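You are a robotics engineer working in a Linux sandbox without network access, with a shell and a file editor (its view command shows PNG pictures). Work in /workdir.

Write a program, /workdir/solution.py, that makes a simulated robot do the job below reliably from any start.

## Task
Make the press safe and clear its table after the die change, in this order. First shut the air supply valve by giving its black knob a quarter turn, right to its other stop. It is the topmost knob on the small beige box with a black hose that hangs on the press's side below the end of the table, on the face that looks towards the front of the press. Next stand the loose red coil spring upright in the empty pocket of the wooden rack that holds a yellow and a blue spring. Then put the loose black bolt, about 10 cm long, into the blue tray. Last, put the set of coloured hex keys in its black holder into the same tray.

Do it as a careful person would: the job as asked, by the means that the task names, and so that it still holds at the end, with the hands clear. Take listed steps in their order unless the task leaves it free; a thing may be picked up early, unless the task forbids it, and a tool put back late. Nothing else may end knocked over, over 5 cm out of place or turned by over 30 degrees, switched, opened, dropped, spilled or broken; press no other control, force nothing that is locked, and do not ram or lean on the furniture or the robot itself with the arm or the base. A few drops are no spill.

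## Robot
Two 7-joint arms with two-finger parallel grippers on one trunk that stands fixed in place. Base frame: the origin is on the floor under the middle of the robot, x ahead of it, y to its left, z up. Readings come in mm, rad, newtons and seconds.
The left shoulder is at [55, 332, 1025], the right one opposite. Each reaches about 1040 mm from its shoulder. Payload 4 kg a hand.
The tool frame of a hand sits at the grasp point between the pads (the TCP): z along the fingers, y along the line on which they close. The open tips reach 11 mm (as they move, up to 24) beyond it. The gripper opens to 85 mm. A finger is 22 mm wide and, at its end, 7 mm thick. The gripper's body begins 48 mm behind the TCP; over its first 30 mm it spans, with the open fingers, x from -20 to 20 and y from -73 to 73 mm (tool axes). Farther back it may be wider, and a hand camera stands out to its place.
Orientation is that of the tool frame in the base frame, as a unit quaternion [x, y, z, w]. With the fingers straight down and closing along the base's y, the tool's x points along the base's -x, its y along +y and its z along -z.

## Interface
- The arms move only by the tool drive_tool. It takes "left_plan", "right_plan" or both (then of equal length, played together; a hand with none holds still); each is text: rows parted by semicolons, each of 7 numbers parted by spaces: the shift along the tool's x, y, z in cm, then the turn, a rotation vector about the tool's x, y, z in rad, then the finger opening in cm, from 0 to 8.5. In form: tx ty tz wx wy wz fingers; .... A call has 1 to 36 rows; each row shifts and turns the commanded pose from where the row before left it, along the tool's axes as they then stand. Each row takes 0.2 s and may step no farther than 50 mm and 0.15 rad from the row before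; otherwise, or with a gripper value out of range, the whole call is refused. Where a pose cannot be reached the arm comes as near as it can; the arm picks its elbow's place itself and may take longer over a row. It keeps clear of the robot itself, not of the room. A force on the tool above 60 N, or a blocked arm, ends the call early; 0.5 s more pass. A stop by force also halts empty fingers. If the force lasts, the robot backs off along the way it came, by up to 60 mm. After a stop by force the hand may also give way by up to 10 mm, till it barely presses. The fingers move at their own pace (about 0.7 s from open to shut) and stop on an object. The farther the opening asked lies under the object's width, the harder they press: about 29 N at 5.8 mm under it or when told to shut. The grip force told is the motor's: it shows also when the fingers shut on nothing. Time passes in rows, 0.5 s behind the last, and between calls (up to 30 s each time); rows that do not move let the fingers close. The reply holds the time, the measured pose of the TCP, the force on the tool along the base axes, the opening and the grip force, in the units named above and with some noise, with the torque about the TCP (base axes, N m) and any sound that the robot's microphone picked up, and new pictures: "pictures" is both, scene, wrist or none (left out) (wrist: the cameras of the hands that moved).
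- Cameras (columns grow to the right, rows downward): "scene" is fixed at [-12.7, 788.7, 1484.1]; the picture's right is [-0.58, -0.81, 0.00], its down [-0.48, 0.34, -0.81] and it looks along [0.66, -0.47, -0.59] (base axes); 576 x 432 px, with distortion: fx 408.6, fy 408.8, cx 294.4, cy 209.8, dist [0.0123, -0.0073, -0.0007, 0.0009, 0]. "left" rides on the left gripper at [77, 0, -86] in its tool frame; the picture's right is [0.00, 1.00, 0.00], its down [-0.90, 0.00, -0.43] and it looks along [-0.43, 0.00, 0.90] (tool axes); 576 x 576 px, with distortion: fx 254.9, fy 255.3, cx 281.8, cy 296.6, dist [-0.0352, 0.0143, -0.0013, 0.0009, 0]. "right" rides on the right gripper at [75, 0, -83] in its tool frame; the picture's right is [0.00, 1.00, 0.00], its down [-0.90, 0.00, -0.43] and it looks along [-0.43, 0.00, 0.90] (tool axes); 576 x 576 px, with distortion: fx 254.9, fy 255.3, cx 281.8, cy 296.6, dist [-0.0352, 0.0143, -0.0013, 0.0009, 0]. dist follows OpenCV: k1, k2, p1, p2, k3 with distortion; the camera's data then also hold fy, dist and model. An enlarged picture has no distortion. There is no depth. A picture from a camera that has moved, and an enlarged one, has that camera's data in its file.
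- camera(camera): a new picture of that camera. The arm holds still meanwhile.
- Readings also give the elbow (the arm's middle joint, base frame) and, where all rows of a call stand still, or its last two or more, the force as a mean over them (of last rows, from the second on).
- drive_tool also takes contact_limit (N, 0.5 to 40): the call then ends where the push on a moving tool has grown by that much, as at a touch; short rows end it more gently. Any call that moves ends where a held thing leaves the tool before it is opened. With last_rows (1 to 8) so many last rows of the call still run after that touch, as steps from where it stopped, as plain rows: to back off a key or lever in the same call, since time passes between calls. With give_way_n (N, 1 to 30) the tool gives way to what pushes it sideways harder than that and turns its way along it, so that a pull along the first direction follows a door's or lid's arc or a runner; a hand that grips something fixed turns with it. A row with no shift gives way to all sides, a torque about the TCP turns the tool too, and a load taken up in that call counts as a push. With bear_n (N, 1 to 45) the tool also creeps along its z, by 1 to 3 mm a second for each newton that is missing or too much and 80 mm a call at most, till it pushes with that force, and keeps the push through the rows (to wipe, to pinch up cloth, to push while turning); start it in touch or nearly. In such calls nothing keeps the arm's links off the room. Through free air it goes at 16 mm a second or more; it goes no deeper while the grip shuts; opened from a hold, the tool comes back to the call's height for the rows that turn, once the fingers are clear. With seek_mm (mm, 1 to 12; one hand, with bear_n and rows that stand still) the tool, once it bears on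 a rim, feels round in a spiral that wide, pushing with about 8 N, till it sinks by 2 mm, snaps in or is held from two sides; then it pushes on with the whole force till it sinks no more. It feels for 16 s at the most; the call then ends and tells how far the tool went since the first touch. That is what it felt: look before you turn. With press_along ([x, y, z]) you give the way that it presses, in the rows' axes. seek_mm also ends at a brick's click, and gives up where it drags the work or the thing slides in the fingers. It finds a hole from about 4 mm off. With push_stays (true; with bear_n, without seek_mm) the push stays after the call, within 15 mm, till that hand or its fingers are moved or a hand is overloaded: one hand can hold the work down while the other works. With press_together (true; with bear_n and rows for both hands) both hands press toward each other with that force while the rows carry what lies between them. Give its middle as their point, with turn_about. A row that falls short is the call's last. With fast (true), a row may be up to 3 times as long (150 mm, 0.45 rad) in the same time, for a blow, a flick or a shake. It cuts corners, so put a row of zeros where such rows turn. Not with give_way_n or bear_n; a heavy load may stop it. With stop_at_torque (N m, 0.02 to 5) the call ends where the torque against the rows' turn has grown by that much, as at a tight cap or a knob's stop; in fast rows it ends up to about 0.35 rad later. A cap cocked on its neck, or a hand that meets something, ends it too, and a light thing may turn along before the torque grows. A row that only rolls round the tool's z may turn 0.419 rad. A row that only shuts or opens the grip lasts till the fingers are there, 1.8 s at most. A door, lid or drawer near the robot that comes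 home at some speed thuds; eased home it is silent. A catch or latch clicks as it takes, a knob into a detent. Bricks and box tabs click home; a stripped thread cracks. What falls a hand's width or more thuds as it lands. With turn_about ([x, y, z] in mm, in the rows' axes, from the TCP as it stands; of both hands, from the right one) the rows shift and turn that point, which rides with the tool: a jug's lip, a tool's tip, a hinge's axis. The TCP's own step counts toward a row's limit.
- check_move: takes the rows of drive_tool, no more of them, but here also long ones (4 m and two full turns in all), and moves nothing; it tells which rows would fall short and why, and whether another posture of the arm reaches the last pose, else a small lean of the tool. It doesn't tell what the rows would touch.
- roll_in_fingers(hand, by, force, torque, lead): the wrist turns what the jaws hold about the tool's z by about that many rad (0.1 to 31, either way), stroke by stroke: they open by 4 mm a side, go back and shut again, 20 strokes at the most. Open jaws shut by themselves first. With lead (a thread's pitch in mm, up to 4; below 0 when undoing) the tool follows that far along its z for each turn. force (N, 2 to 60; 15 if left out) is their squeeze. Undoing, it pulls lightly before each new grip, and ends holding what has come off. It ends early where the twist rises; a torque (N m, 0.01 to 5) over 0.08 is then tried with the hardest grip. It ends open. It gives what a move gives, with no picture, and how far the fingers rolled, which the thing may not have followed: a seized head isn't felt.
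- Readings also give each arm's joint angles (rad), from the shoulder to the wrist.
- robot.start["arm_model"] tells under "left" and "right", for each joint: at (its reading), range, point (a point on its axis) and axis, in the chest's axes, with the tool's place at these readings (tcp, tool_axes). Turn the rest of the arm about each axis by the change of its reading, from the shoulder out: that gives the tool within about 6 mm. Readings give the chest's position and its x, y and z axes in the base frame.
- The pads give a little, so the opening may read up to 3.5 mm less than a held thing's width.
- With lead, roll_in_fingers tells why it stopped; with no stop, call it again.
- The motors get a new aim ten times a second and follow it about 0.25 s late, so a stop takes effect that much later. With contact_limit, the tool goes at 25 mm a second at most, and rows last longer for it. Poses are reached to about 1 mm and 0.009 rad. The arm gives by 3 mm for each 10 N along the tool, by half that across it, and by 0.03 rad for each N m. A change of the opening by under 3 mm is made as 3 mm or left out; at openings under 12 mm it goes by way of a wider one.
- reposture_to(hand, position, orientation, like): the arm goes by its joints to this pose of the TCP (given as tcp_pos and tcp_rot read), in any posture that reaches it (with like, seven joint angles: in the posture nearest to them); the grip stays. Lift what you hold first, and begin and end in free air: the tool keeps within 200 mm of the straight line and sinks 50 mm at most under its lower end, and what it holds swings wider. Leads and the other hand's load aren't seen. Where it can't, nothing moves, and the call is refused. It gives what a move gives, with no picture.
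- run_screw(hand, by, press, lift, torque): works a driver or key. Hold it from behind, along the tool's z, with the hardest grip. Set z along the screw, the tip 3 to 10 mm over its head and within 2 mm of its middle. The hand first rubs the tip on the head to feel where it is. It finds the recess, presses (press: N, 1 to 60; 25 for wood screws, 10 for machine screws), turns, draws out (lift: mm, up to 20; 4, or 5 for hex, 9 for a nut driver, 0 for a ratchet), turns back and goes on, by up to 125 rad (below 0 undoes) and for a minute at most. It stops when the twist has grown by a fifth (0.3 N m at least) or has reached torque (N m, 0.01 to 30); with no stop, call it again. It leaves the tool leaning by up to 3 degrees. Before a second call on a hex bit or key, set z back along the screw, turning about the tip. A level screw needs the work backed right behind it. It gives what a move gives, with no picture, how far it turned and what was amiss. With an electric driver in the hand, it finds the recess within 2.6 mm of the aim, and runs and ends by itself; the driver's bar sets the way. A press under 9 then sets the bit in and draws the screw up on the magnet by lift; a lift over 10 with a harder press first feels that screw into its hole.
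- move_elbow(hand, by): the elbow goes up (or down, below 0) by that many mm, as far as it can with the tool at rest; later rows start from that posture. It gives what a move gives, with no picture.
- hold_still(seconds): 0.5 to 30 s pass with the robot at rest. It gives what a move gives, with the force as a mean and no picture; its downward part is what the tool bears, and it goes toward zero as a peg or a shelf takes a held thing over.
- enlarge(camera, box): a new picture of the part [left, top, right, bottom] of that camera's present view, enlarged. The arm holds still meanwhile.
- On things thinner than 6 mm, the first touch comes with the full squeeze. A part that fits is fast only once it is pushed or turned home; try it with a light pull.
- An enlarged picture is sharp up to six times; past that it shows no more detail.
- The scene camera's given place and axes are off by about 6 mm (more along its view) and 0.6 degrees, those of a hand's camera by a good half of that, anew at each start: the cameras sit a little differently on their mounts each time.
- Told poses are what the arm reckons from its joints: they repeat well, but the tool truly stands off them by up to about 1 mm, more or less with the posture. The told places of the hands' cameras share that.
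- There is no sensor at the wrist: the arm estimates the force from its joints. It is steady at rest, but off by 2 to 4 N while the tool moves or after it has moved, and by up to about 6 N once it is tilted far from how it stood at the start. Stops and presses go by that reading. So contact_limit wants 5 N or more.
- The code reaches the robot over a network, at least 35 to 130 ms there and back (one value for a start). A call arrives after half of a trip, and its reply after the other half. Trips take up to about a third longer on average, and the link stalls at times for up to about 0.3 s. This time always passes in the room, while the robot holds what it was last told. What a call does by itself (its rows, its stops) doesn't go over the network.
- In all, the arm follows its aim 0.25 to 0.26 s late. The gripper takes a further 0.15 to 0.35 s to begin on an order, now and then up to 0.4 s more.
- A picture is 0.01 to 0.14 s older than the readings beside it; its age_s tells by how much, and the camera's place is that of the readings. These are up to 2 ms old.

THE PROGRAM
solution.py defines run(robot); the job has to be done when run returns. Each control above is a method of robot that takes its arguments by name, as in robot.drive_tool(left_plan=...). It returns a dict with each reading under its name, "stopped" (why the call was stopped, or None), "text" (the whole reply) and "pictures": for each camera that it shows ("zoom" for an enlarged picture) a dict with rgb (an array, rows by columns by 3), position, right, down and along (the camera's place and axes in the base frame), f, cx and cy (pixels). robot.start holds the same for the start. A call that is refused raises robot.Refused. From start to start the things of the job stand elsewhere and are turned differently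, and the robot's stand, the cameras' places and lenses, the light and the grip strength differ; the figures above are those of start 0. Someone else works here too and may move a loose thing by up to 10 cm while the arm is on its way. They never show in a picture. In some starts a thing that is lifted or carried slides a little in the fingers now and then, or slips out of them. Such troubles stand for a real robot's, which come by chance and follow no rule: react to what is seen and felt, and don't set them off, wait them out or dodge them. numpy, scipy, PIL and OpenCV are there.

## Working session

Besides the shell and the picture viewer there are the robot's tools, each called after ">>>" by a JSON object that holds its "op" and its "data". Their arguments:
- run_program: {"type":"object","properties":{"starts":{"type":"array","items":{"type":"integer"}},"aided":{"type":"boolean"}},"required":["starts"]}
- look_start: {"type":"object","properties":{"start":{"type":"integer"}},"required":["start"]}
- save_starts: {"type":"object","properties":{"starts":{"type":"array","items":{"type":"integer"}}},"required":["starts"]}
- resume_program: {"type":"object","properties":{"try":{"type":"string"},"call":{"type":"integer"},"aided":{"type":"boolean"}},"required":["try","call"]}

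Start 0 reads:
time_s: 0.0
left_tcp_pos: [261.4, 378.4, 1224.9]
left_tcp_rot: [0.0, 1.0, 0.0, 0.0]
left_wrist_force: [0.0, 0.0, 0.0]
left_ft_torque: [0.0, 0.0, 0.0]
left_width: 85.1
left_gripper_force: 0.1
left_joint angles: [-1.145, -0.271, -0.553, 1.456, -0.15, 1.915, -2.583]
left_elbow: [6.0, 227.0, 1429.0]
right_tcp_pos: [376.9, 1.0, 1237.5]
right_tcp_rot: [0.001, 1.0, 0.0, 0.0]
right_wrist_force: [0.0, 0.0, 0.0]
right_ft_torque: [0.0, 0.0, 0.0]
right_width: 85.1
right_gripper_force: 0.0
right_joint angles: [0.826, 0.433, 0.049, 0.675, -0.023, 2.033, 2.349]
right_elbow: [183.8, -204.1, 1406.8]
chest position: [-0.2, 0.0, 1024.8]
chest axes: [[1.0, 0.0, 0.0], [0.0, 1.0, 0.0], [0.0, 0.0, 1.0]]
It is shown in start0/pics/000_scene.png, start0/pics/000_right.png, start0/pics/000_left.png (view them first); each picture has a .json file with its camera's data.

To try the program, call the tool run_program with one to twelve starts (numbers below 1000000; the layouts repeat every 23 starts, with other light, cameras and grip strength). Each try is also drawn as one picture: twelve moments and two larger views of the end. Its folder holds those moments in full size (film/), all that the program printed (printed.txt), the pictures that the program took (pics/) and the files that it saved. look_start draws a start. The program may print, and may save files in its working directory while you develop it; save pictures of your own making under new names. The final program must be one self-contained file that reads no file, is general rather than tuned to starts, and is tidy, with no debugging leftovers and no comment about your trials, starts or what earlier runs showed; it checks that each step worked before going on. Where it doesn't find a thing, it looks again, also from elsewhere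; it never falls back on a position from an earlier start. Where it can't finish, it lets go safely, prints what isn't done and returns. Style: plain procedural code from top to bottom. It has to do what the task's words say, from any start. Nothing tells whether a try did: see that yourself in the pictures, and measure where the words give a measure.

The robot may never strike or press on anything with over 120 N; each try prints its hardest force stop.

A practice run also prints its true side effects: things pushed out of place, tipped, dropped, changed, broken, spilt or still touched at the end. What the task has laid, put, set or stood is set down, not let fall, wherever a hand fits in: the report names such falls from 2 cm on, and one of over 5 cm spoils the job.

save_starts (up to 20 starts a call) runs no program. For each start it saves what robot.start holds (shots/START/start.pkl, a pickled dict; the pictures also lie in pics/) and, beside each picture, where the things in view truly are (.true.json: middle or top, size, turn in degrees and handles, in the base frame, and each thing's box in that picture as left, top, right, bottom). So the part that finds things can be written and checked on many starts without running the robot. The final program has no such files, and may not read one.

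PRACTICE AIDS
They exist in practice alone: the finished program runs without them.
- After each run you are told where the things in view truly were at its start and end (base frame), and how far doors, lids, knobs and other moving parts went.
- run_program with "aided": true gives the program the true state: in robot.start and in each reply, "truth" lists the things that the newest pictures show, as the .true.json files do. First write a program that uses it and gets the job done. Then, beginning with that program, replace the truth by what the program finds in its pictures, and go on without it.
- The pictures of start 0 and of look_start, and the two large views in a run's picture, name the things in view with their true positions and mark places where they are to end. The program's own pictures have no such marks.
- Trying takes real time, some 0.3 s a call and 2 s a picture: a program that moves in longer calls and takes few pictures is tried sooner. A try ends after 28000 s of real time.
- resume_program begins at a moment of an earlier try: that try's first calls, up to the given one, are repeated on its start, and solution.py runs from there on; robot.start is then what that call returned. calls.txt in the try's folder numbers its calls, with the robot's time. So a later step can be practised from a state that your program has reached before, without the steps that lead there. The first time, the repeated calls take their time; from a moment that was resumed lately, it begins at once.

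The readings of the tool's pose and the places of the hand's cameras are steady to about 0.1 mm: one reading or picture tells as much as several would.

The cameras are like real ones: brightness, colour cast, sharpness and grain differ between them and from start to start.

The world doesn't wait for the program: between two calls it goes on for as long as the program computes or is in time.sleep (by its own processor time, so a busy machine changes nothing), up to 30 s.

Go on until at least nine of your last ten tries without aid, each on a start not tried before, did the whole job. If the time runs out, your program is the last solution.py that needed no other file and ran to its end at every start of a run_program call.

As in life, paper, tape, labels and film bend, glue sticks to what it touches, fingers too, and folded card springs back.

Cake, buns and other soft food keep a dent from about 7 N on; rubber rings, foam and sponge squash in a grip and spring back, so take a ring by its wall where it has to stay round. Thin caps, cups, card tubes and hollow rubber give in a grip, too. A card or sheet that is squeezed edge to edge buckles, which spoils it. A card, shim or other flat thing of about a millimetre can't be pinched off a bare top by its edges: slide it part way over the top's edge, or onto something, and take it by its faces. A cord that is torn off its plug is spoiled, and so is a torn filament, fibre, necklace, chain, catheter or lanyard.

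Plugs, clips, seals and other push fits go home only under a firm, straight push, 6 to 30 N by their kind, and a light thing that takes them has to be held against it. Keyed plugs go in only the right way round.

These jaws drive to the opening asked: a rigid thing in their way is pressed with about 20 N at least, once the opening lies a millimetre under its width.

```bash
cd /workdir; ls -laR . | head -50; cat start0/pics/*.json; nproc; free -g; python3 -V; pip list 2>/dev/null
```

```text
.:
total 16
drwxr-xr-x  4 agent agent 4096 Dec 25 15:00 .
drwxr-xr-x 22 root  root  4096 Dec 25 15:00 ..
drwxr-xr-x  2 agent agent 4096 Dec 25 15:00 pics
drwxr-xr-x  3 agent agent 4096 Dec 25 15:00 start0

./pics:
total 8
drwxr-xr-x 2 agent agent 4096 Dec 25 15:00 .
drwxr-xr-x 4 agent agent 4096 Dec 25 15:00 ..

./start0:
total 12
drwxr-xr-x 3 agent agent 4096 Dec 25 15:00 .
drwxr-xr-x 4 agent agent 4096 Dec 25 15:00 ..
drwxr-xr-x 2 agent agent 4096 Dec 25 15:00 pics

./start0/pics:
total 1172
drwxr-xr-x 2 agent agent   4096 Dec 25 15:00 .
drwxr-xr-x 3 agent agent   4096 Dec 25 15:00 ..
-rw-r--r-- 1 agent agent    274 Jan  1  1970 000_left.json
-rw-r--r-- 1 agent agent 433937 Jan  1  1970 000_left.png
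-rw-r--r-- 1 agent agent    272 Jan  1  1970 000_right.json
-rw-r--r-- 1 agent agent 383649 Jan  1  1970 000_right.png
-rw-r--r-- 1 agent agent    274 Jan  1  1970 000_scene.json
-rw-r--r-- 1 agent agent 359123 Jan  1  1970 000_scene.png
{"position": [184.7, 378.0, 1311.2], "right": [0.0012, 1.0, -0.0011], "down": [0.9027, -0.0006, 0.4303], "along": [0.4303, -0.0014, -0.9027], "f": 254.9, "cx": 281.8, "cy": 296.6, "fy": 255.3, "dist": [-0.0352, 0.0143, -0.0013, 0.0009, 0], "model": "radial", "age_s": 0.046}{"position": [301.4, 0.9, 1320.5], "right": [0.0033, 1.0, -0.0009], "down": [0.9026, -0.0026, 0.4306], "along": [0.4306, -0.0022, -0.9026], "f": 254.9, "cx": 281.8, "cy": 296.6, "fy": 255.3, "dist": [-0.0352, 0.0143, -0.0013, 0.0009, 0], "model": "radial", "age_s": 0.049}{"position": [-12.7, 788.7, 1484.1], "right": [-0.5802, -0.8145, 0.0], "down": [-0.4788, 0.341, -0.809], "along": [0.6589, -0.4693, -0.5879], "f": 408.6, "cx": 294.4, "cy": 209.8, "fy": 408.8, "dist": [0.0123, -0.0073, -0.0007, 0.0009, 0], "model": "radial", "age_s": 0.035}2
               total        used        free      shared  buff/cache   available
Mem:               3           0           3           0           0           3
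Swap:              0           0           0
Python 3.13.15
```

View /workdir/start0/pics/000_scene.png

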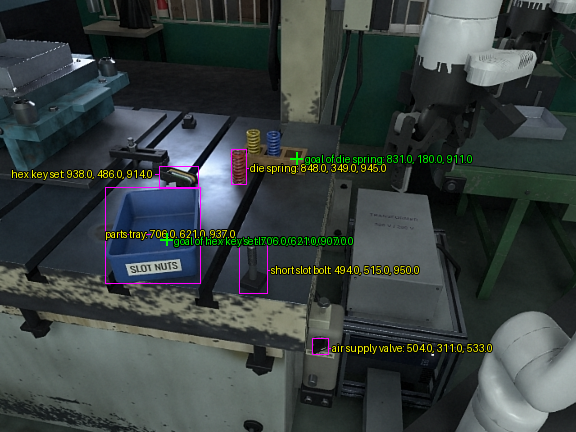

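View /workdir/start0/pics/000_right.png

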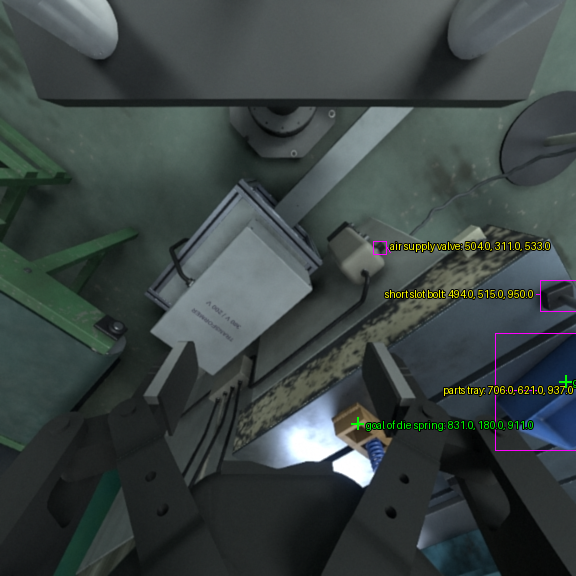

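View /workdir/start0/pics/000_left.png

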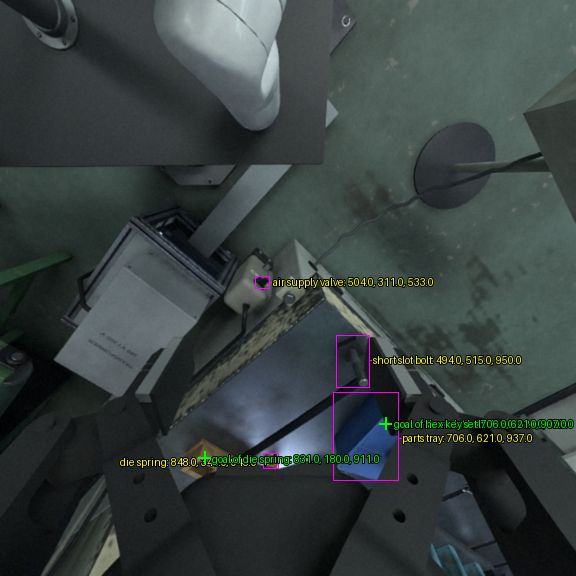

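>>> {"op": "save_starts", "data": {"starts": [0,1,2,3,4,5,6,7,8,9,10,11,12,13,14,15,16,17,18,19]}}

```text
shots/0: start.pkl, pics/000_scene.true.json, pics/000_right.true.json, pics/000_left.true.json
shots/1: start.pkl, pics/000_scene.true.json, pics/000_right.true.json, pics/000_left.true.json
shots/2: start.pkl, pics/000_scene.true.json, pics/000_right.true.json, pics/000_left.true.json
shots/3: start.pkl, pics/000_scene.true.json, pics/000_right.true.json, pics/000_left.true.json
shots/4: start.pkl, pics/000_scene.true.json, pics/000_right.true.json, pics/000_left.true.json
shots/5: start.pkl, pics/000_scene.true.json, pics/000_right.true.json, pics/000_left.true.json
shots/6: start.pkl, pics/000_scene.true.json, pics/000_right.true.json, pics/000_left.true.json
shots/7: start.pkl, pics/000_scene.true.json, pics/000_right.true.json, pics/000_left.true.json
shots/8: start.pkl, pics/000_scene.true.json, pics/000_right.true.json, pics/000_left.true.json
shots/9: start.pkl, pics/000_scene.true.json, pics/000_right.true.json, pics/000_left.true.json
shots/10: start.pkl, pics/000_scene.true.json, pics/000_right.true.json, pics/000_left.true.json
shots/11: start.pkl, pics/000_scene.true.json, pics/000_right.true.json, pics/000_left.true.json
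shots/12: start.pkl, pics/000_scene.true.json, pics/000_right.true.json, pics/000_left.true.json
shots/13: start.pkl, pics/000_scene.true.json, pics/000_right.true.json, pics/000_left.true.json
shots/14: start.pkl, pics/000_scene.true.json, pics/000_right.true.json, pics/000_left.true.json
shots/15: start.pkl, pics/000_scene.true.json, pics/000_right.true.json, pics/000_left.true.json
shots/16: start.pkl, pics/000_scene.true.json, pics/000_right.true.json, pics/000_left.true.json
shots/17: start.pkl, pics/000_scene.true.json, pics/000_right.true.json, pics/000_left.true.json
shots/18: start.pkl, pics/000_scene.true.json, pics/000_right.true.json, pics/000_left.true.json
shots/19: start.pkl, pics/000_scene.true.json, pics/000_right.true.json, pics/000_left.true.json
```

>>> {"op": "save_starts", "data": {"starts": [20,21,22,23,24,25,26,27,28,29,30,31,32,33,34,35,36,37,38,39]}}

```text
shots/20: start.pkl, pics/000_scene.true.json, pics/000_right.true.json, pics/000_left.true.json
shots/21: start.pkl, pics/000_scene.true.json, pics/000_right.true.json, pics/000_left.true.json
shots/22: start.pkl, pics/000_scene.true.json, pics/000_right.true.json, pics/000_left.true.json
shots/23: start.pkl, pics/000_scene.true.json, pics/000_right.true.json, pics/000_left.true.json
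shots/24: start.pkl, pics/000_scene.true.json, pics/000_right.true.json, pics/000_left.true.json
shots/25: start.pkl, pics/000_scene.true.json, pics/000_right.true.json, pics/000_left.true.json
shots/26: start.pkl, pics/000_scene.true.json, pics/000_right.true.json, pics/000_left.true.json
shots/27: start.pkl, pics/000_scene.true.json, pics/000_right.true.json, pics/000_left.true.json
shots/28: start.pkl, pics/000_scene.true.json, pics/000_right.true.json, pics/000_left.true.json
shots/29: start.pkl, pics/000_scene.true.json, pics/000_right.true.json, pics/000_left.true.json
shots/30: start.pkl, pics/000_scene.true.json, pics/000_right.true.json, pics/000_left.true.json
shots/31: start.pkl, pics/000_scene.true.json, pics/000_right.true.json, pics/000_left.true.json
shots/32: start.pkl, pics/000_scene.true.json, pics/000_right.true.json, pics/000_left.true.json
shots/33: start.pkl, pics/000_scene.true.json, pics/000_right.true.json, pics/000_left.true.json
shots/34: start.pkl, pics/000_scene.true.json, pics/000_right.true.json, pics/000_left.true.json
shots/35: start.pkl, pics/000_scene.true.json, pics/000_right.true.json, pics/000_left.true.json
shots/36: start.pkl, pics/000_scene.true.json, pics/000_right.true.json, pics/000_left.true.json
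shots/37: start.pkl, pics/000_scene.true.json, pics/000_right.true.json, pics/000_left.true.json
shots/38: start.pkl, pics/000_scene.true.json, pics/000_right.true.json, pics/000_left.true.json
shots/39: start.pkl, pics/000_scene.true.json, pics/000_right.true.json, pics/000_left.true.json
```

```bash
cd /workdir; cat shots/0/pics/000_scene.true.json; echo; ls shots/0/pics; python3 -c "
import pickle,numpy as np
d=pickle.load(open('shots/0/start.pkl','rb'))
for k,v in d.items():
    if k=='pictures':
        for c,p in v.items():
            print(c,{a:(b.shape if hasattr(b,'shape') and a=='rgb' else b) for a,b in p.items()})
    else: print(k,repr(v))
"; python3 -c "
import numpy,scipy,cv2,PIL
print(numpy.__version__,scipy.__version__,cv2.__version__,PIL.__version__)"; python3 -c "import matplotlib; print(matplotlib.__version__)"; python3 -c "import torch"; python3 -c "import sklearn"; which gcc g++ cc
```

```text
{"time_s": 0.0, "things": [{"name": "air supply valve", "centre": [504.0, 311.0, 533.0], "handles": [[497.0, 318.0, 533.0]], "moves": "turns", "axis": [0.71, -0.71, 0.0], "pivot": [514.0, 301.0, 533.0], "now": 45.0, "shut_open": [-45.0, 45.0], "box": [312, 338, 328, 354]}, {"name": "die spring", "centre": [848.0, 349.0, 945.0], "size": [39.0, 39.0, 90.0], "yaw": -134.0, "tilt": 0, "foot_top_z": [900.0, 990.0], "box": [231, 149, 246, 184]}, {"name": "free spring pocket", "top": [831.0, 180.0, 911.0], "size": [44.0, 44.0], "yaw": 135.0}, {"name": "short slot bolt", "centre": [494.0, 515.0, 950.0], "size": [42.0, 42.0, 100.0], "yaw": 121.0, "tilt": 0, "foot_top_z": [900.0, 1000.0], "box": [239, 243, 267, 293]}, {"name": "parts tray", "centre": [706.0, 621.0, 937.0], "size": [160.0, 220.0, 75.0], "yaw": -116.0, "tilt": 0, "foot_top_z": [900.0, 975.0], "box": [105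, 187, 200, 283]}, {"name": "hex key set", "centre": [938.0, 486.0, 914.0], "size": [105.0, 36.0, 28.0], "yaw": 27.0, "tilt": 0, "foot_top_z": [900.0, 928.0], "box": [159, 166, 198, 188]}]}
000_left.json
000_left.png
000_left.true.json
000_right.json
000_right.png
000_right.true.json
000_scene.json
000_scene.png
000_scene.true.json
stopped None
text 'time_s: 0.0\nleft_tcp_pos: [261.4, 378.4, 1224.9]\nleft_tcp_rot: [0.0, 1.0, 0.0, 0.0]\nleft_wrist_force: [0.0, 0.0, 0.0]\nleft_ft_torque: [0.0, 0.0, 0.0]\nleft_width: 85.1\nleft_gripper_force: 0.1\nleft_joint angles: [-1.145, -0.271, -0.553, 1.456, -0.15, 1.915, -2.583]\nleft_elbow: [6.0, 227.0, 1429.0]\nright_tcp_pos: [376.9, 1.0, 1237.5]\nright_tcp_rot: [0.001, 1.0, 0.0, 0.0]\nright_wrist_force: [0.0, 0.0, 0.0]\nright_ft_torque: [0.0, 0.0, 0.0]\nright_width: 85.1\nright_gripper_force: 0.0\nright_joint angles: [0.826, 0.433, 0.049, 0.675, -0.023, 2.033, 2.349]\nright_elbow: [183.8, -204.1, 1406.8]\nchest position: [-0.2, 0.0, 1024.8]\nchest axes: [[1.0, 0.0, 0.0], [0.0, 1.0, 0.0], [0.0, 0.0, 1.0]]'
time_s 0.0
left_tcp_pos [261.4, 378.4, 1224.9]
left_tcp_rot [0.0, 1.0, 0.0, 0.0]
left_wrist_force [0.0, 0.0, 0.0]
left_ft_torque [0.0, 0.0, 0.0]
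left_width 85.1
left_gripper_force 0.1
left_joint angles [-1.145, -0.271, -0.553, 1.456, -0.15, 1.915, -2.583]
left_elbow [6.0, 227.0, 1429.0]
right_tcp_pos [376.9, 1.0, 1237.5]
right_tcp_rot [0.001, 1.0, 0.0, 0.0]
right_wrist_force [0.0, 0.0, 0.0]
right_ft_torque [0.0, 0.0, 0.0]
right_width 85.1
right_gripper_force 0.0
right_joint angles [0.826, 0.433, 0.049, 0.675, -0.023, 2.033, 2.349]
right_elbow [183.8, -204.1, 1406.8]
chest position [-0.2, 0.0, 1024.8]
chest axes [[1.0, 0.0, 0.0], [0.0, 1.0, 0.0], [0.0, 0.0, 1.0]]
scene {'position': array([ -12.7,  788.7, 1484.1]), 'right': array([-0.5802, -0.8145,  0.    ]), 'down': array([-0.4788,  0.341 , -0.809 ]), 'along': array([ 0.6589, -0.4693, -0.5879]), 'f': 408.6, 'cx': 294.4, 'cy': 209.8, 'fy': 408.8, 'dist': array([ 0.0123, -0.0073, -0.0007,  0.0009,  0.    ]), 'model': 'radial', 'age_s': 0.035, 'rgb': (432, 576, 3)}
right {'position': array([3.0140e+02, 9.0000e-01, 1.3205e+03]), 'right': array([ 3.3e-03,  1.0e+00, -9.0e-04]), 'down': array([ 0.9026, -0.0026,  0.4306]), 'along': array([ 0.4306, -0.0022, -0.9026]), 'f': 254.9, 'cx': 281.8, 'cy': 296.6, 'fy': 255.3, 'dist': array([-0.0352,  0.0143, -0.0013,  0.0009,  0.    ]), 'model': 'radial', 'age_s': 0.049, 'rgb': (576, 576, 3)}
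left {'position': array([ 184.7,  378. , 1311.2]), 'right': array([ 0.0012,  1.    , -0.0011]), 'down': array([ 9.027e-01, -6.000e-04,  4.303e-01]), 'along': array([ 0.4303, -0.0014, -0.9027]), 'f': 254.9, 'cx': 281.8, 'cy': 296.6, 'fy': 255.3, 'dist': array([-0.0352,  0.0143, -0.0013,  0.0009,  0.    ]), 'model': 'radial', 'age_s': 0.046, 'rgb': (576, 576, 3)}
arm_model {'left': {'at': [-1.14563, -0.27088, -0.55275, 1.45543, -0.1501, 1.91463, -2.58361], 'range': [[-3.05433, 3.05433], [-2.19911, 2.19911], [-3.05433, 3.05433], [0.03491, 2.53073], [-3.05433, 3.05433], [-2.04204, 2.04204], [-3.05433, 3.05433]], 'point': [[60.0, 330.0, -128.4], [55.1, 332.2, 0.0], [26.1, 283.6, 202.7], [6.5, 227.1, 404.5], [176.5, 325.9, 473.9], [261.2, 378.6, 509.6], [261.3, 378.4, 342.1]], 'axis': [[0.0, 0.0, -1.0], [-0.9109, 0.4125, 0.0], [-0.1104, -0.2438, 0.9635], [-0.5665, 0.812, 0.1405], [0.7985, 0.4988, 0.3371], [-0.5297, 0.8482, -0.0003], [0.0001, -0.0003, -1.0]], 'slides': [False, False, False, False, False, False, False], 'tcp': [261.3, 378.4, 200.1], 'tool_axes': [[-1.0, -0.0003, -0.0001], [-0.0003, 1.0, -0.0003], [0.0001, -0.0003, -1.0]]}, 'right': {'at': [0.82572, 0.43249, 0.04887, 0.67562, -0.02234, 2.03348, 2.34852], 'range': [[-3.05433, 3.05433], [-2.19911, 2.19911], [-3.05433, 3.05433], [0.03491, 2.53073], [-3.05433, 3.05433], [-2.04204, 2.04204], [-3.05433, 3.05433]], 'point': [[60.0, -330.0, -128.4], [64.0, -333.6, 0.0], [128.4, -273.1, 191.0], [183.7, -203.8, 381.9], [310.3, -66.6, 474.8], [376.8, 1.0, 522.1], [376.8, 1.1, 354.7]], 'axis': [[0.0, 0.0, 1.0], [-0.735, 0.6781, 0.0], [-0.2842, -0.3081, -0.9079], [-0.7041, 0.7098, -0.0205], [-0.6288, -0.6366, -0.4466], [-0.7113, 0.7029, -0.0005], [-0.0005, 0.0002, 1.0]], 'slides': [False, False, False, False, False, False, False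], 'tcp': [376.8, 1.0, 212.6], 'tool_axes': [[-1.0, 0.0017, -0.0005], [0.0017, 1.0, -0.0002], [0.0005, -0.0002, -1.0]]}}
2.3.5 1.16.1 4.12.0 12.3.0Traceback (most recent call last):
  File "<string>", line 1, in <module>
    import matplotlib; print(matplotlib.__version__)
    ^^^^^^^^^^^^^^^^^
ModuleNotFoundError: No module named 'matplotlib'
Traceback (most recent call last):
  File "<string>", line 1, in <module>
    import torch
ModuleNotFoundError: No module named 'torch'
Traceback (most recent call last):
  File "<string>", line 1, in <module>
    import sklearn
ModuleNotFoundError: No module named 'sklearn'
which: no gcc in (/usr/local/sbin:/usr/local/bin:/usr/sbin:/usr/bin:/sbin:/bin)
which: no g++ in (/usr/local/sbin:/usr/local/bin:/usr/sbin:/usr/bin:/sbin:/bin)
which: no cc in (/usr/local/sbin:/usr/local/bin:/usr/sbin:/usr/bin:/sbin:/bin)
```

```bash
cd /workdir; mkdir -p dev; cat > dev/summ.py <<'E'
import pickle,json,numpy as np,cv2
for s in range(40):
    d=pickle.load(open(f'shots/{s}/start.pkl','rb'))
    T={}
    for c in ['scene','left','right']:
        for t in json.load(open(f'shots/{s}/pics/000_{c}.true.json'))['things']: T.setdefault(t['name'],t)
    v=T.get('air supply valve')
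    print(s,'V',v and (v['pivot'],v['axis'],v['now'],v['shut_open']),'cam',d['pictures']['scene']['position'],d['pictures']['scene']['along'],d['pictures']['scene']['f'],d['left_tcp_pos'],d['right_tcp_pos'],d['chest position'])
    for n,t in T.items():
        if n!='air supply valve': print('    ',n,t.get('centre',t.get('top')),t['size'],t['yaw'],t.get('tilt'))
E
python3 dev/summ.py | head -150
cat > dev/mont.py <<'E'
import pickle,numpy as np,cv2,sys
ims=[]
for s in range(24):
    d=pickle.load(open(f'shots/{s}/start.pkl','rb'))
    im=d['pictures']['scene']['rgb'][:,:,::-1].copy()
    cv2.putText(im,str(s),(5,25),0,0.9,(0,255,255),2)
    ims.append(im)
for k in range(4):
    cv2.imwrite(f'dev/m{k}.png',np.vstack([np.hstack(ims[k*6+i*3:k*6+i*3+3]) for i in range(2)]))
E
python3 dev/mont.py
```

```text
0 V ([514.0, 301.0, 533.0], [0.71, -0.71, 0.0], 45.0, [-45.0, 45.0]) cam [ -12.7  788.7 1484.1] [ 0.6589 -0.4693 -0.5879] 408.6 [261.4, 378.4, 1224.9] [376.9, 1.0, 1237.5] [-0.2, 0.0, 1024.8]
     die spring [848.0, 349.0, 945.0] [39.0, 39.0, 90.0] -134.0 0
     free spring pocket [831.0, 180.0, 911.0] [44.0, 44.0] 135.0 None
     short slot bolt [494.0, 515.0, 950.0] [42.0, 42.0, 100.0] 121.0 0
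     parts tray [706.0, 621.0, 937.0] [160.0, 220.0, 75.0] -116.0 0
     hex key set [938.0, 486.0, 914.0] [105.0, 36.0, 28.0] 27.0 0
1 V ([626.0, -50.0, 533.0], [0.0, -1.0, 0.0], 45.0, [-45.0, 45.0]) cam [ 577.5  871.1 1747.2] [ 0.1728 -0.7482 -0.6406] 540.2 [355.5, 123.3, 1166.3] [338.2, -164.5, 1188.3] [0.1, 0.2, 1024.7]
     die spring [885.0, -282.0, 945.0] [39.0, 39.0, 90.0] 160.0 0
     free spring pocket [765.0, -360.0, 911.0] [44.0, 44.0] 90.0 None
     short slot bolt [693.0, -98.0, 950.0] [42.0, 42.0, 100.0] 54.0 0
     parts tray [983.0, 76.0, 937.0] [160.0, 220.0, 75.0] -79.0 0
     hex key set [950.0, -166.0, 914.0] [105.0, 36.0, 28.0] -72.0 0
2 V ([626.0, -100.0, 533.0], [0.0, -1.0, 0.0], 45.0, [-45.0, 45.0]) cam [ 258.2  504.3 1948.3] [ 0.3856 -0.4769 -0.7899] 477.1 [365.9, 88.0, 1166.1] [307.0, -218.3, 1247.4] [0.1, -0.1, 1024.7]
     die spring [736.0, -232.0, 945.0] [39.0, 39.0, 90.0] -11.0 0
     free spring pocket [765.0, -410.0, 911.0] [44.0, 44.0] 90.0 None
     short slot bolt [771.0, -46.0, 950.0] [42.0, 42.0, 100.0] -179.0 0
     parts tray [946.0, -2.0, 937.0] [160.0, 220.0, 75.0] 17.0 0
     hex key set [990.0, -369.0, 914.0] [105.0, 36.0, 28.0] -72.0 0
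3 V ([576.0, -100.0, 533.0], [0.0, -1.0, 0.0], 45.0, [-45.0, 45.0]) cam [ 402.9  460.1 1484.1] [ 0.37   -0.6432 -0.6703] 325.8 [371.6, 62.5, 1166.0] [388.2, -245.0, 1165.9] [-0.2, 0.0, 1024.8]
     die spring [695.0, -492.0, 945.0] [39.0, 39.0, 90.0] 69.0 0
     free spring pocket [715.0, -410.0, 911.0] [44.0, 44.0] 90.0 None
     short slot bolt [676.0, -144.0, 950.0] [42.0, 42.0, 100.0] 140.0 0
     parts tray [908.0, 12.0, 937.0] [160.0, 220.0, 75.0] 4.0 0
     hex key set [896.0, -225.0, 914.0] [105.0, 36.0, 28.0] 148.0 0
4 V ([626.0, -50.0, 533.0], [0.0, -1.0, 0.0], 45.0, [-45.0, 45.0]) cam [ 531.9  663.2 1378.2] [ 0.1882 -0.8388 -0.5108] 374.0 [360.4, 105.4, 1165.8] [405.6, -216.1, 1166.0] [0.1, 0.0, 1024.7]
     die spring [721.0, -188.0, 945.0] [39.0, 39.0, 90.0] 91.0 0
     free spring pocket [765.0, -360.0, 911.0] [44.0, 44.0] 90.0 None
     short slot bolt [717.0, -56.0, 950.0] [42.0, 42.0, 100.0] 50.0 0
     parts tray [914.0, 38.0, 937.0] [160.0, 220.0, 75.0] 109.0 0
     hex key set [848.0, -220.0, 914.0] [105.0, 36.0, 28.0] 142.0 0
5 V ([514.0, 302.0, 533.0], [0.71, -0.71, 0.0], 45.0, [-45.0, 45.0]) cam [-157.5  927.9 1736.4] [ 0.6466 -0.4168 -0.6389] 533.6 [361.4, 406.2, 1166.1] [458.7, 26.7, 1165.8] [0.1, 0.2, 1024.8]
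     die spring [746.0, 210.0, 945.0] [39.0, 39.0, 90.0] -7.0 0
     free spring pocket [831.0, 180.0, 911.0] [44.0, 44.0] 135.0 None
     short slot bolt [672.0, 394.0, 950.0] [42.0, 42.0, 100.0] 60.0 0
     parts tray [780.0, 680.0, 937.0] [160.0, 220.0, 75.0] -48.0 0
     hex key set [943.0, 400.0, 914.0] [105.0, 36.0, 28.0] 102.0 0
6 V ([626.0, -100.0, 533.0], [0.0, -1.0, 0.0], 45.0, [-45.0, 45.0]) cam [ 624.7  599.2 1492.6] [ 0.1163 -0.7911 -0.6006] 394.0 [365.4, 88.2, 1165.7] [334.6, -171.9, 1233.6] [0.0, -0.0, 1024.9]
     die spring [904.0, -312.0, 945.0] [39.0, 39.0, 90.0] -83.0 0
     free spring pocket [765.0, -410.0, 911.0] [44.0, 44.0] 90.0 None
     short slot bolt [760.0, 74.0, 950.0] [42.0, 42.0, 100.0] 1.0 0
     parts tray [1007.0, -14.0, 937.0] [160.0, 220.0, 75.0] -62.0 0
     hex key set [985.0, -222.0, 914.0] [105.0, 36.0, 28.0] -94.0 0
7 V ([514.0, 301.0, 533.0], [0.71, -0.71, 0.0], 45.0, [-45.0, 45.0]) cam [ -82.8 1062.6 1718.8] [ 0.606  -0.5001 -0.6186] 544.0 [320.6, 329.9, 1240.7] [459.7, 2.6, 1165.7] [-0.1, 0.0, 1024.7]
     die spring [795.0, 403.0, 945.0] [39.0, 39.0, 90.0] 36.0 0
     free spring pocket [831.0, 180.0, 911.0] [44.0, 44.0] 135.0 None
     short slot bolt [580.0, 371.0, 950.0] [42.0, 42.0, 100.0] 124.0 0
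     parts tray [765.0, 701.0, 937.0] [160.0, 220.0, 75.0] 66.0 0
     hex key set [762.0, 288.0, 914.0] [105.0, 36.0, 28.0] 63.0 0
8 V ([626.0, -50.0, 533.0], [0.0, -1.0, 0.0], 45.0, [-45.0, 45.0]) cam [ 510.   661.7 1433.9] [ 0.3278 -0.7584 -0.5634] 387.8 [363.5, 96.0, 1199.9] [341.5, -160.1, 1166.3] [0.0, 0.2, 1025.0]
     die spring [790.0, -248.0, 945.0] [39.0, 39.0, 90.0] -91.0 0
     free spring pocket [765.0, -360.0, 911.0] [44.0, 44.0] 90.0 None
     short slot bolt [734.0, -12.0, 950.0] [42.0, 42.0, 100.0] 54.0 0
     parts tray [1015.0, 49.0, 937.0] [160.0, 220.0, 75.0] 103.0 0
     hex key set [965.0, -285.0, 914.0] [105.0, 36.0, 28.0] -104.0 0
9 V ([576.0, -150.0, 533.0], [0.0, -1.0, 0.0], 45.0, [-45.0, 45.0]) cam [ 484.9  356.  1590.3] [ 0.3397 -0.535  -0.7736] 327.8 [456.6, 55.8, 1194.2] [393.2, -238.7, 1166.1] [0.0, -0.2, 1024.8]
     die spring [656.0, -294.0, 945.0] [39.0, 39.0, 90.0] -2.0 0
     free spring pocket [714.0, -460.0, 911.0] [44.0, 44.0] 90.0 None
     short slot bolt [674.0, 5.0, 950.0] [42.0, 42.0, 100.0] -65.0 0
     parts tray [943.0, -48.0, 937.0] [160.0, 220.0, 75.0] -40.0 0
     hex key set [818.0, -297.0, 914.0] [105.0, 36.0, 28.0] 19.0 0
10 V ([514.0, 301.0, 533.0], [0.71, -0.71, 0.0], 45.0, [-45.0, 45.0]) cam [-126.7 1166.3 1670.7] [ 0.5903 -0.5807 -0.5607] 577.3 [380.9, 499.3, 1165.7] [376.7, 8.6, 1231.5] [-0.1, 0.0, 1024.6]
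     die spring [814.0, 421.0, 945.0] [39.0, 39.0, 90.0] 129.0 0
     free spring pocket [831.0, 180.0, 911.0] [44.0, 44.0] 135.0 None
     short slot bolt [614.0, 461.0, 950.0] [42.0, 42.0, 100.0] 6.0 0
     parts tray [758.0, 693.0, 937.0] [160.0, 220.0, 75.0] 177.0 0
     hex key set [708.0, 346.0, 914.0] [105.0, 36.0, 28.0] -128.0 0
11 V ([676.0, -100.0, 533.0], [0.0, -1.0, 0.0], 45.0, [-45.0, 45.0]) cam [ 252.7  455.  1442.9] [ 0.5445 -0.5956 -0.5905] 367.1 [364.9, 91.2, 1166.1] [321.1, -195.6, 1224.4] [-0.2, 0.1, 1024.8]
     die spring [752.0, -271.0, 945.0] [39.0, 39.0, 90.0] 180.0 0
     free spring pocket [815.0, -410.0, 911.0] [44.0, 44.0] 90.0 None
     short slot bolt [760.0, -9.0, 950.0] [42.0, 42.0, 100.0] -171.0 0
     parts tray [941.0, -21.0, 937.0] [160.0, 220.0, 75.0] 174.0 0
     hex key set [837.0, -270.0, 914.0] [105.0, 36.0, 28.0] 80.0 0
12 V ([514.0, 302.0, 533.0], [0.71, -0.71, 0.0], 45.0, [-45.0, 45.0]) cam [-268.  1367.1 1951.4] [ 0.5509 -0.5774 -0.6025] 593.2 [403.4, 423.1, 1166.2] [369.0, 71.9, 1166.3] [0.1, -0.1, 1025.0]
     die spring [754.0, 231.0, 945.0] [39.0, 39.0, 90.0] -135.0 0
     free spring pocket [831.0, 180.0, 911.0] [44.0, 44.0] 135.0 None
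     short slot bolt [574.0, 364.0, 950.0] [42.0, 42.0, 100.0] -124.0 0
     parts tray [765.0, 673.0, 937.0] [160.0, 220.0, 75.0] -14.0 0
     hex key set [815.0, 324.0, 914.0] [105.0, 36.0, 28.0] -173.0 0
13 V ([626.0, -100.0, 533.0], [0.0, -1.0, 0.0], 45.0, [-45.0, 45.0]) cam [ 428.4  863.9 2269.1] [ 0.2295 -0.5724 -0.7872] 593.2 [363.0, 99.2, 1208.8] [314.6, -207.2, 1236.6] [-0.1, -0.0, 1024.9]
     die spring [773.0, -325.0, 945.0] [39.0, 39.0, 90.0] 114.0 0
     free spring pocket [765.0, -410.0, 911.0] [44.0, 44.0] 90.0 None
     short slot bolt [739.0, -105.0, 950.0] [42.0, 42.0, 100.0] 110.0 0
     parts tray [1019.0, -10.0, 937.0] [160.0, 220.0, 75.0] 74.0 0
     hex key set [985.0, -260.0, 914.0] [105.0, 36.0, 28.0] -165.0 0
14 V ([626.0, -150.0, 533.0], [0.0, -1.0, 0.0], 45.0, [-45.0, 45.0]) cam [ 838.4  652.3 1411.3] [-0.1649 -0.8481 -0.5036] 421.3 [365.9, 87.1, 1205.6] [387.7, -246.9, 1193.1] [0.0, 0.0, 1024.8]
     die spring [907.0, -317.0, 945.0] [39.0, 39.0, 90.0] 18.0 0
     free spring pocket [764.0, -460.0, 911.0] [44.0, 44.0] 90.0 None
     short slot bolt [769.0, -21.0, 950.0] [42.0, 42.0, 100.0] -78.0 0
     parts tray [999.0, -48.0, 937.0] [160.0, 220.0, 75.0] 9.0 0
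     hex key set [1033.0, -410.0, 914.0] [105.0, 36.0, 28.0] -157.0 0
15 V ([626.0, -100.0, 533.0], [0.0, -1.0, 0.0], 45.0, [-45.0, 45.0]) cam [ 372.8  915.4 1511.9] [ 0.3053 -0.8192 -0.4854] 531.5 [366.7, 83.3, 1166.0] [362.7, -284.1, 1165.4] [0.1, 0.1, 1024.8]
     die spring [727.0, -317.0, 945.0] [39.0, 39.0, 90.0] 88.0 0
     free spring pocket [765.0, -410.0, 911.0] [44.0, 44.0] 90.0 None
     short slot bolt [801.0, -27.0, 950.0] [42.0, 42.0, 100.0] 152.0 0
     parts tray [939.0, -39.0, 937.0] [160.0, 220.0, 75.0] 179.0 0
     hex key set [821.0, -243.0, 914.0] [105.0, 36.0, 28.0] -85.0 0
16 V ([626.0, -150.0, 533.0], [0.0, -1.0, 0.0], 45.0, [-45.0, 45.0]) cam [ 729.6  860.7 1645.7] [ 0.0467 -0.8222 -0.5673] 544.5 [456.6, 53.9, 1191.6] [374.9, -266.1, 1165.8] [0.2, 0.0, 1024.7]
     die spring [726.0, -361.0, 945.0] [39.0, 39.0, 90.0] 121.0 0
     free spring pocket [765.0, -460.0, 911.0] [44.0, 44.0] 90.0 None
     short slot bolt [789.0, -148.0, 950.0] [42.0, 42.0, 100.0] -38.0 0
     parts tray [1004.0, -53.0, 937.0] [160.0, 220.0, 75.0] -48.0 0
     hex key set [1054.0, -427.0, 914.0] [105.0, 36.0, 28.0] -36.0 0
17 V ([626.0, -50.0, 533.0], [0.0, -1.0, 0.0], 45.0, [-45.0, 45.0]) cam [ 347.2  332.2 1621.4] [ 0.4229 -0.4405 -0.7919] 341.0 [363.2, 98.6, 1166.3] [400.8, -225.4, 1166.6] [0.0, -0.0, 1024.9]
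     die spring [887.0, -279.0, 945.0] [39.0, 39.0, 90.0] 133.0 0
     free spring pocket [765.0, -360.0, 911.0] [44.0, 44.0] 90.0 None
     short slot bolt [705.0, 38.0, 950.0] [42.0, 42.0, 100.0] 116.0 0
     parts tray [910.0, 33.0, 937.0] [160.0, 220.0, 75.0] -81.0 0
     hex key set [743.0, -242.0, 914.0] [105.0, 36.0, 28.0] -116.0 0
18 V ([514.0, 301.0, 533.0], [0.71, -0.71, 0.0], 45.0, [-45.0, 45.0]) cam [-123.   898.4 1841.7] [ 0.6289 -0.3253 -0.7062] 532.6 [340.0, 424.0, 1200.5] [459.3, 2.6, 1166.3] [-0.0, 0.2, 1024.8]
     die spring [691.0, 316.0, 945.0] [39.0, 39.0, 90.0] -122.0 0
     free spring pocket [831.0, 180.0, 911.0] [44.0, 44.0] 135.0 None
     short slot bolt [690.0, 529.0, 950.0] [42.0, 42.0, 100.0] 75.0 0
     parts tray [793.0, 699.0, 937.0] [160.0, 220.0, 75.0] -7.0 0
     hex key set [754.0, 388.0, 914.0] [105.0, 36.0, 28.0] 88.0 0
19 V ([514.0, 301.0, 533.0], [0.71, -0.71, 0.0], 45.0, [-45.0, 45.0]) cam [ -20.9  779.8 1376.5] [ 0.7402 -0.4197 -0.5254] 382.5 [353.6, 412.5, 1165.7] [459.4, 10.9, 1166.2] [0.1, 0.0, 1024.7]
     die spring [649.0, 290.0, 945.0] [39.0, 39.0, 90.0] 128.0 0
     free spring pocket [831.0, 180.0, 911.0] [44.0, 44.0] 135.0 None
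     short slot bolt [695.0, 493.0, 950.0] [42.0, 42.0, 100.0] 99.0 0
     parts tray [770.0, 667.0, 937.0] [160.0, 220.0, 75.0] 54.0 0
     hex key set [914.0, 421.0, 914.0] [105.0, 36.0, 28.0] 177.0 0
20 V ([576.0, -150.0, 533.0], [0.0, -1.0, 0.0], 45.0, [-45.0, 45.0]) cam [ 627.8  517.4 1521.9] [ 0.168  -0.7455 -0.645 ] 382.8 [457.3, 39.7, 1165.8] [307.7, -216.3, 1214.4] [-0.1, 0.1, 1024.8]
     die spring [666.0, -344.0, 945.0] [39.0, 39.0, 90.0] 65.0 0
     free spring pocket [714.0, -460.0, 911.0] [44.0, 44.0] 90.0 None
     short slot bolt [721.0, -185.0, 950.0] [42.0, 42.0, 100.0] 148.0 0
     parts tray [1008.0, -53.0, 937.0] [160.0, 220.0, 75.0] 98.0 0
     hex key set [913.0, -278.0, 914.0] [105.0, 36.0, 28.0] -52.0 0
21 V ([478.0, 337.0, 533.0], [0.71, -0.71, 0.0], 45.0, [-45.0, 45.0]) cam [ -10.1  939.3 1406.5] [ 0.6972 -0.4897 -0.5236] 396.5 [362.4, 404.7, 1166.1] [456.9, 53.1, 1166.1] [-0.0, 0.1, 1024.8]
     die spring [654.0, 333.0, 945.0] [39.0, 39.0, 90.0] 135.0 0
     free spring pocket [795.0, 215.0, 911.0] [44.0, 44.0] 135.0 None
     short slot bolt [595.0, 436.0, 950.0] [42.0, 42.0, 100.0] -164.0 0
     parts tray [715.0, 739.0, 937.0] [160.0, 220.0, 75.0] 115.0 0
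     hex key set [745.0, 408.0, 914.0] [105.0, 36.0, 28.0] 7.0 0
22 V ([576.0, -150.0, 533.0], [0.0, -1.0, 0.0], 45.0, [-45.0, 45.0]) cam [ 883.1  589.9 1351.5] [-0.278  -0.8349 -0.475 ] 419.0 [371.2, 63.6, 1166.5] [288.8, -241.4, 1234.2] [-0.1, 0.2, 1024.8]
     die spring [855.0, -364.0, 945.0] [39.0, 39.0, 90.0] 161.0 0
     free spring pocket [714.0, -460.0, 911.0] [44.0, 44.0] 90.0 None
     short slot bolt [723.0, -102.0, 950.0] [42.0, 42.0, 100.0] 170.0 0
     parts tray [903.0, -43.0, 937.0] [160.0, 220.0, 75.0] 11.0 0
     hex key set [943.0, -428.0, 914.0] [105.0, 36.0, 28.0] 49.0 0
23 V ([514.0, 301.0, 533.0], [0.71, -0.71, 0.0], 45.0, [-45.0, 45.0]) cam [-312.7  952.  2116.4] [ 0.6012 -0.331  -0.7273] 593.2 [336.7, 426.6, 1197.1] [458.9, 18.8, 1166.2] [-0.0, 0.0, 1024.6]
     die spring [848.0, 349.0, 945.0] [39.0, 39.0, 90.0] -134.0 0
     free spring pocket [831.0, 180.0, 911.0] [44.0, 44.0] 135.0 None
     short slot bolt [494.0, 515.0, 950.0] [42.0, 42.0, 100.0] 121.0 0
     parts tray [706.0, 621.0, 937.0] [160.0, 220.0, 75.0] -116.0 0
     hex key set [938.0, 486.0, 914.0] [105.0, 36.0, 28.0] 27.0 0
24 V ([626.0, -50.0, 533.0], [0.0, -1.0, 0.0], 45.0, [-45.0, 45.0]) cam [ 350.   651.8 1362. ] [ 0.4564 -0.7357 -0.5004] 388.4 [352.0, 132.5, 1166.3] [394.6, -235.9, 1166.2] [-0.2, -0.0, 1024.9]
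     die spring [885.0, -282.0, 945.0] [39.0, 39.0, 90.0] 160.0 0
     free spring pocket [765.0, -360.0, 911.0] [44.0, 44.0] 90.0 None
     short slot bolt [693.0, -98.0, 950.0] [42.0, 42.0, 100.0] 54.0 0
     parts tray [983.0, 76.0, 937.0] [160.0, 220.0, 75.0] -79.0 0
     hex key set [950.0, -166.0, 914.0] [105.0, 36.0, 28.0] -72.0 0
```

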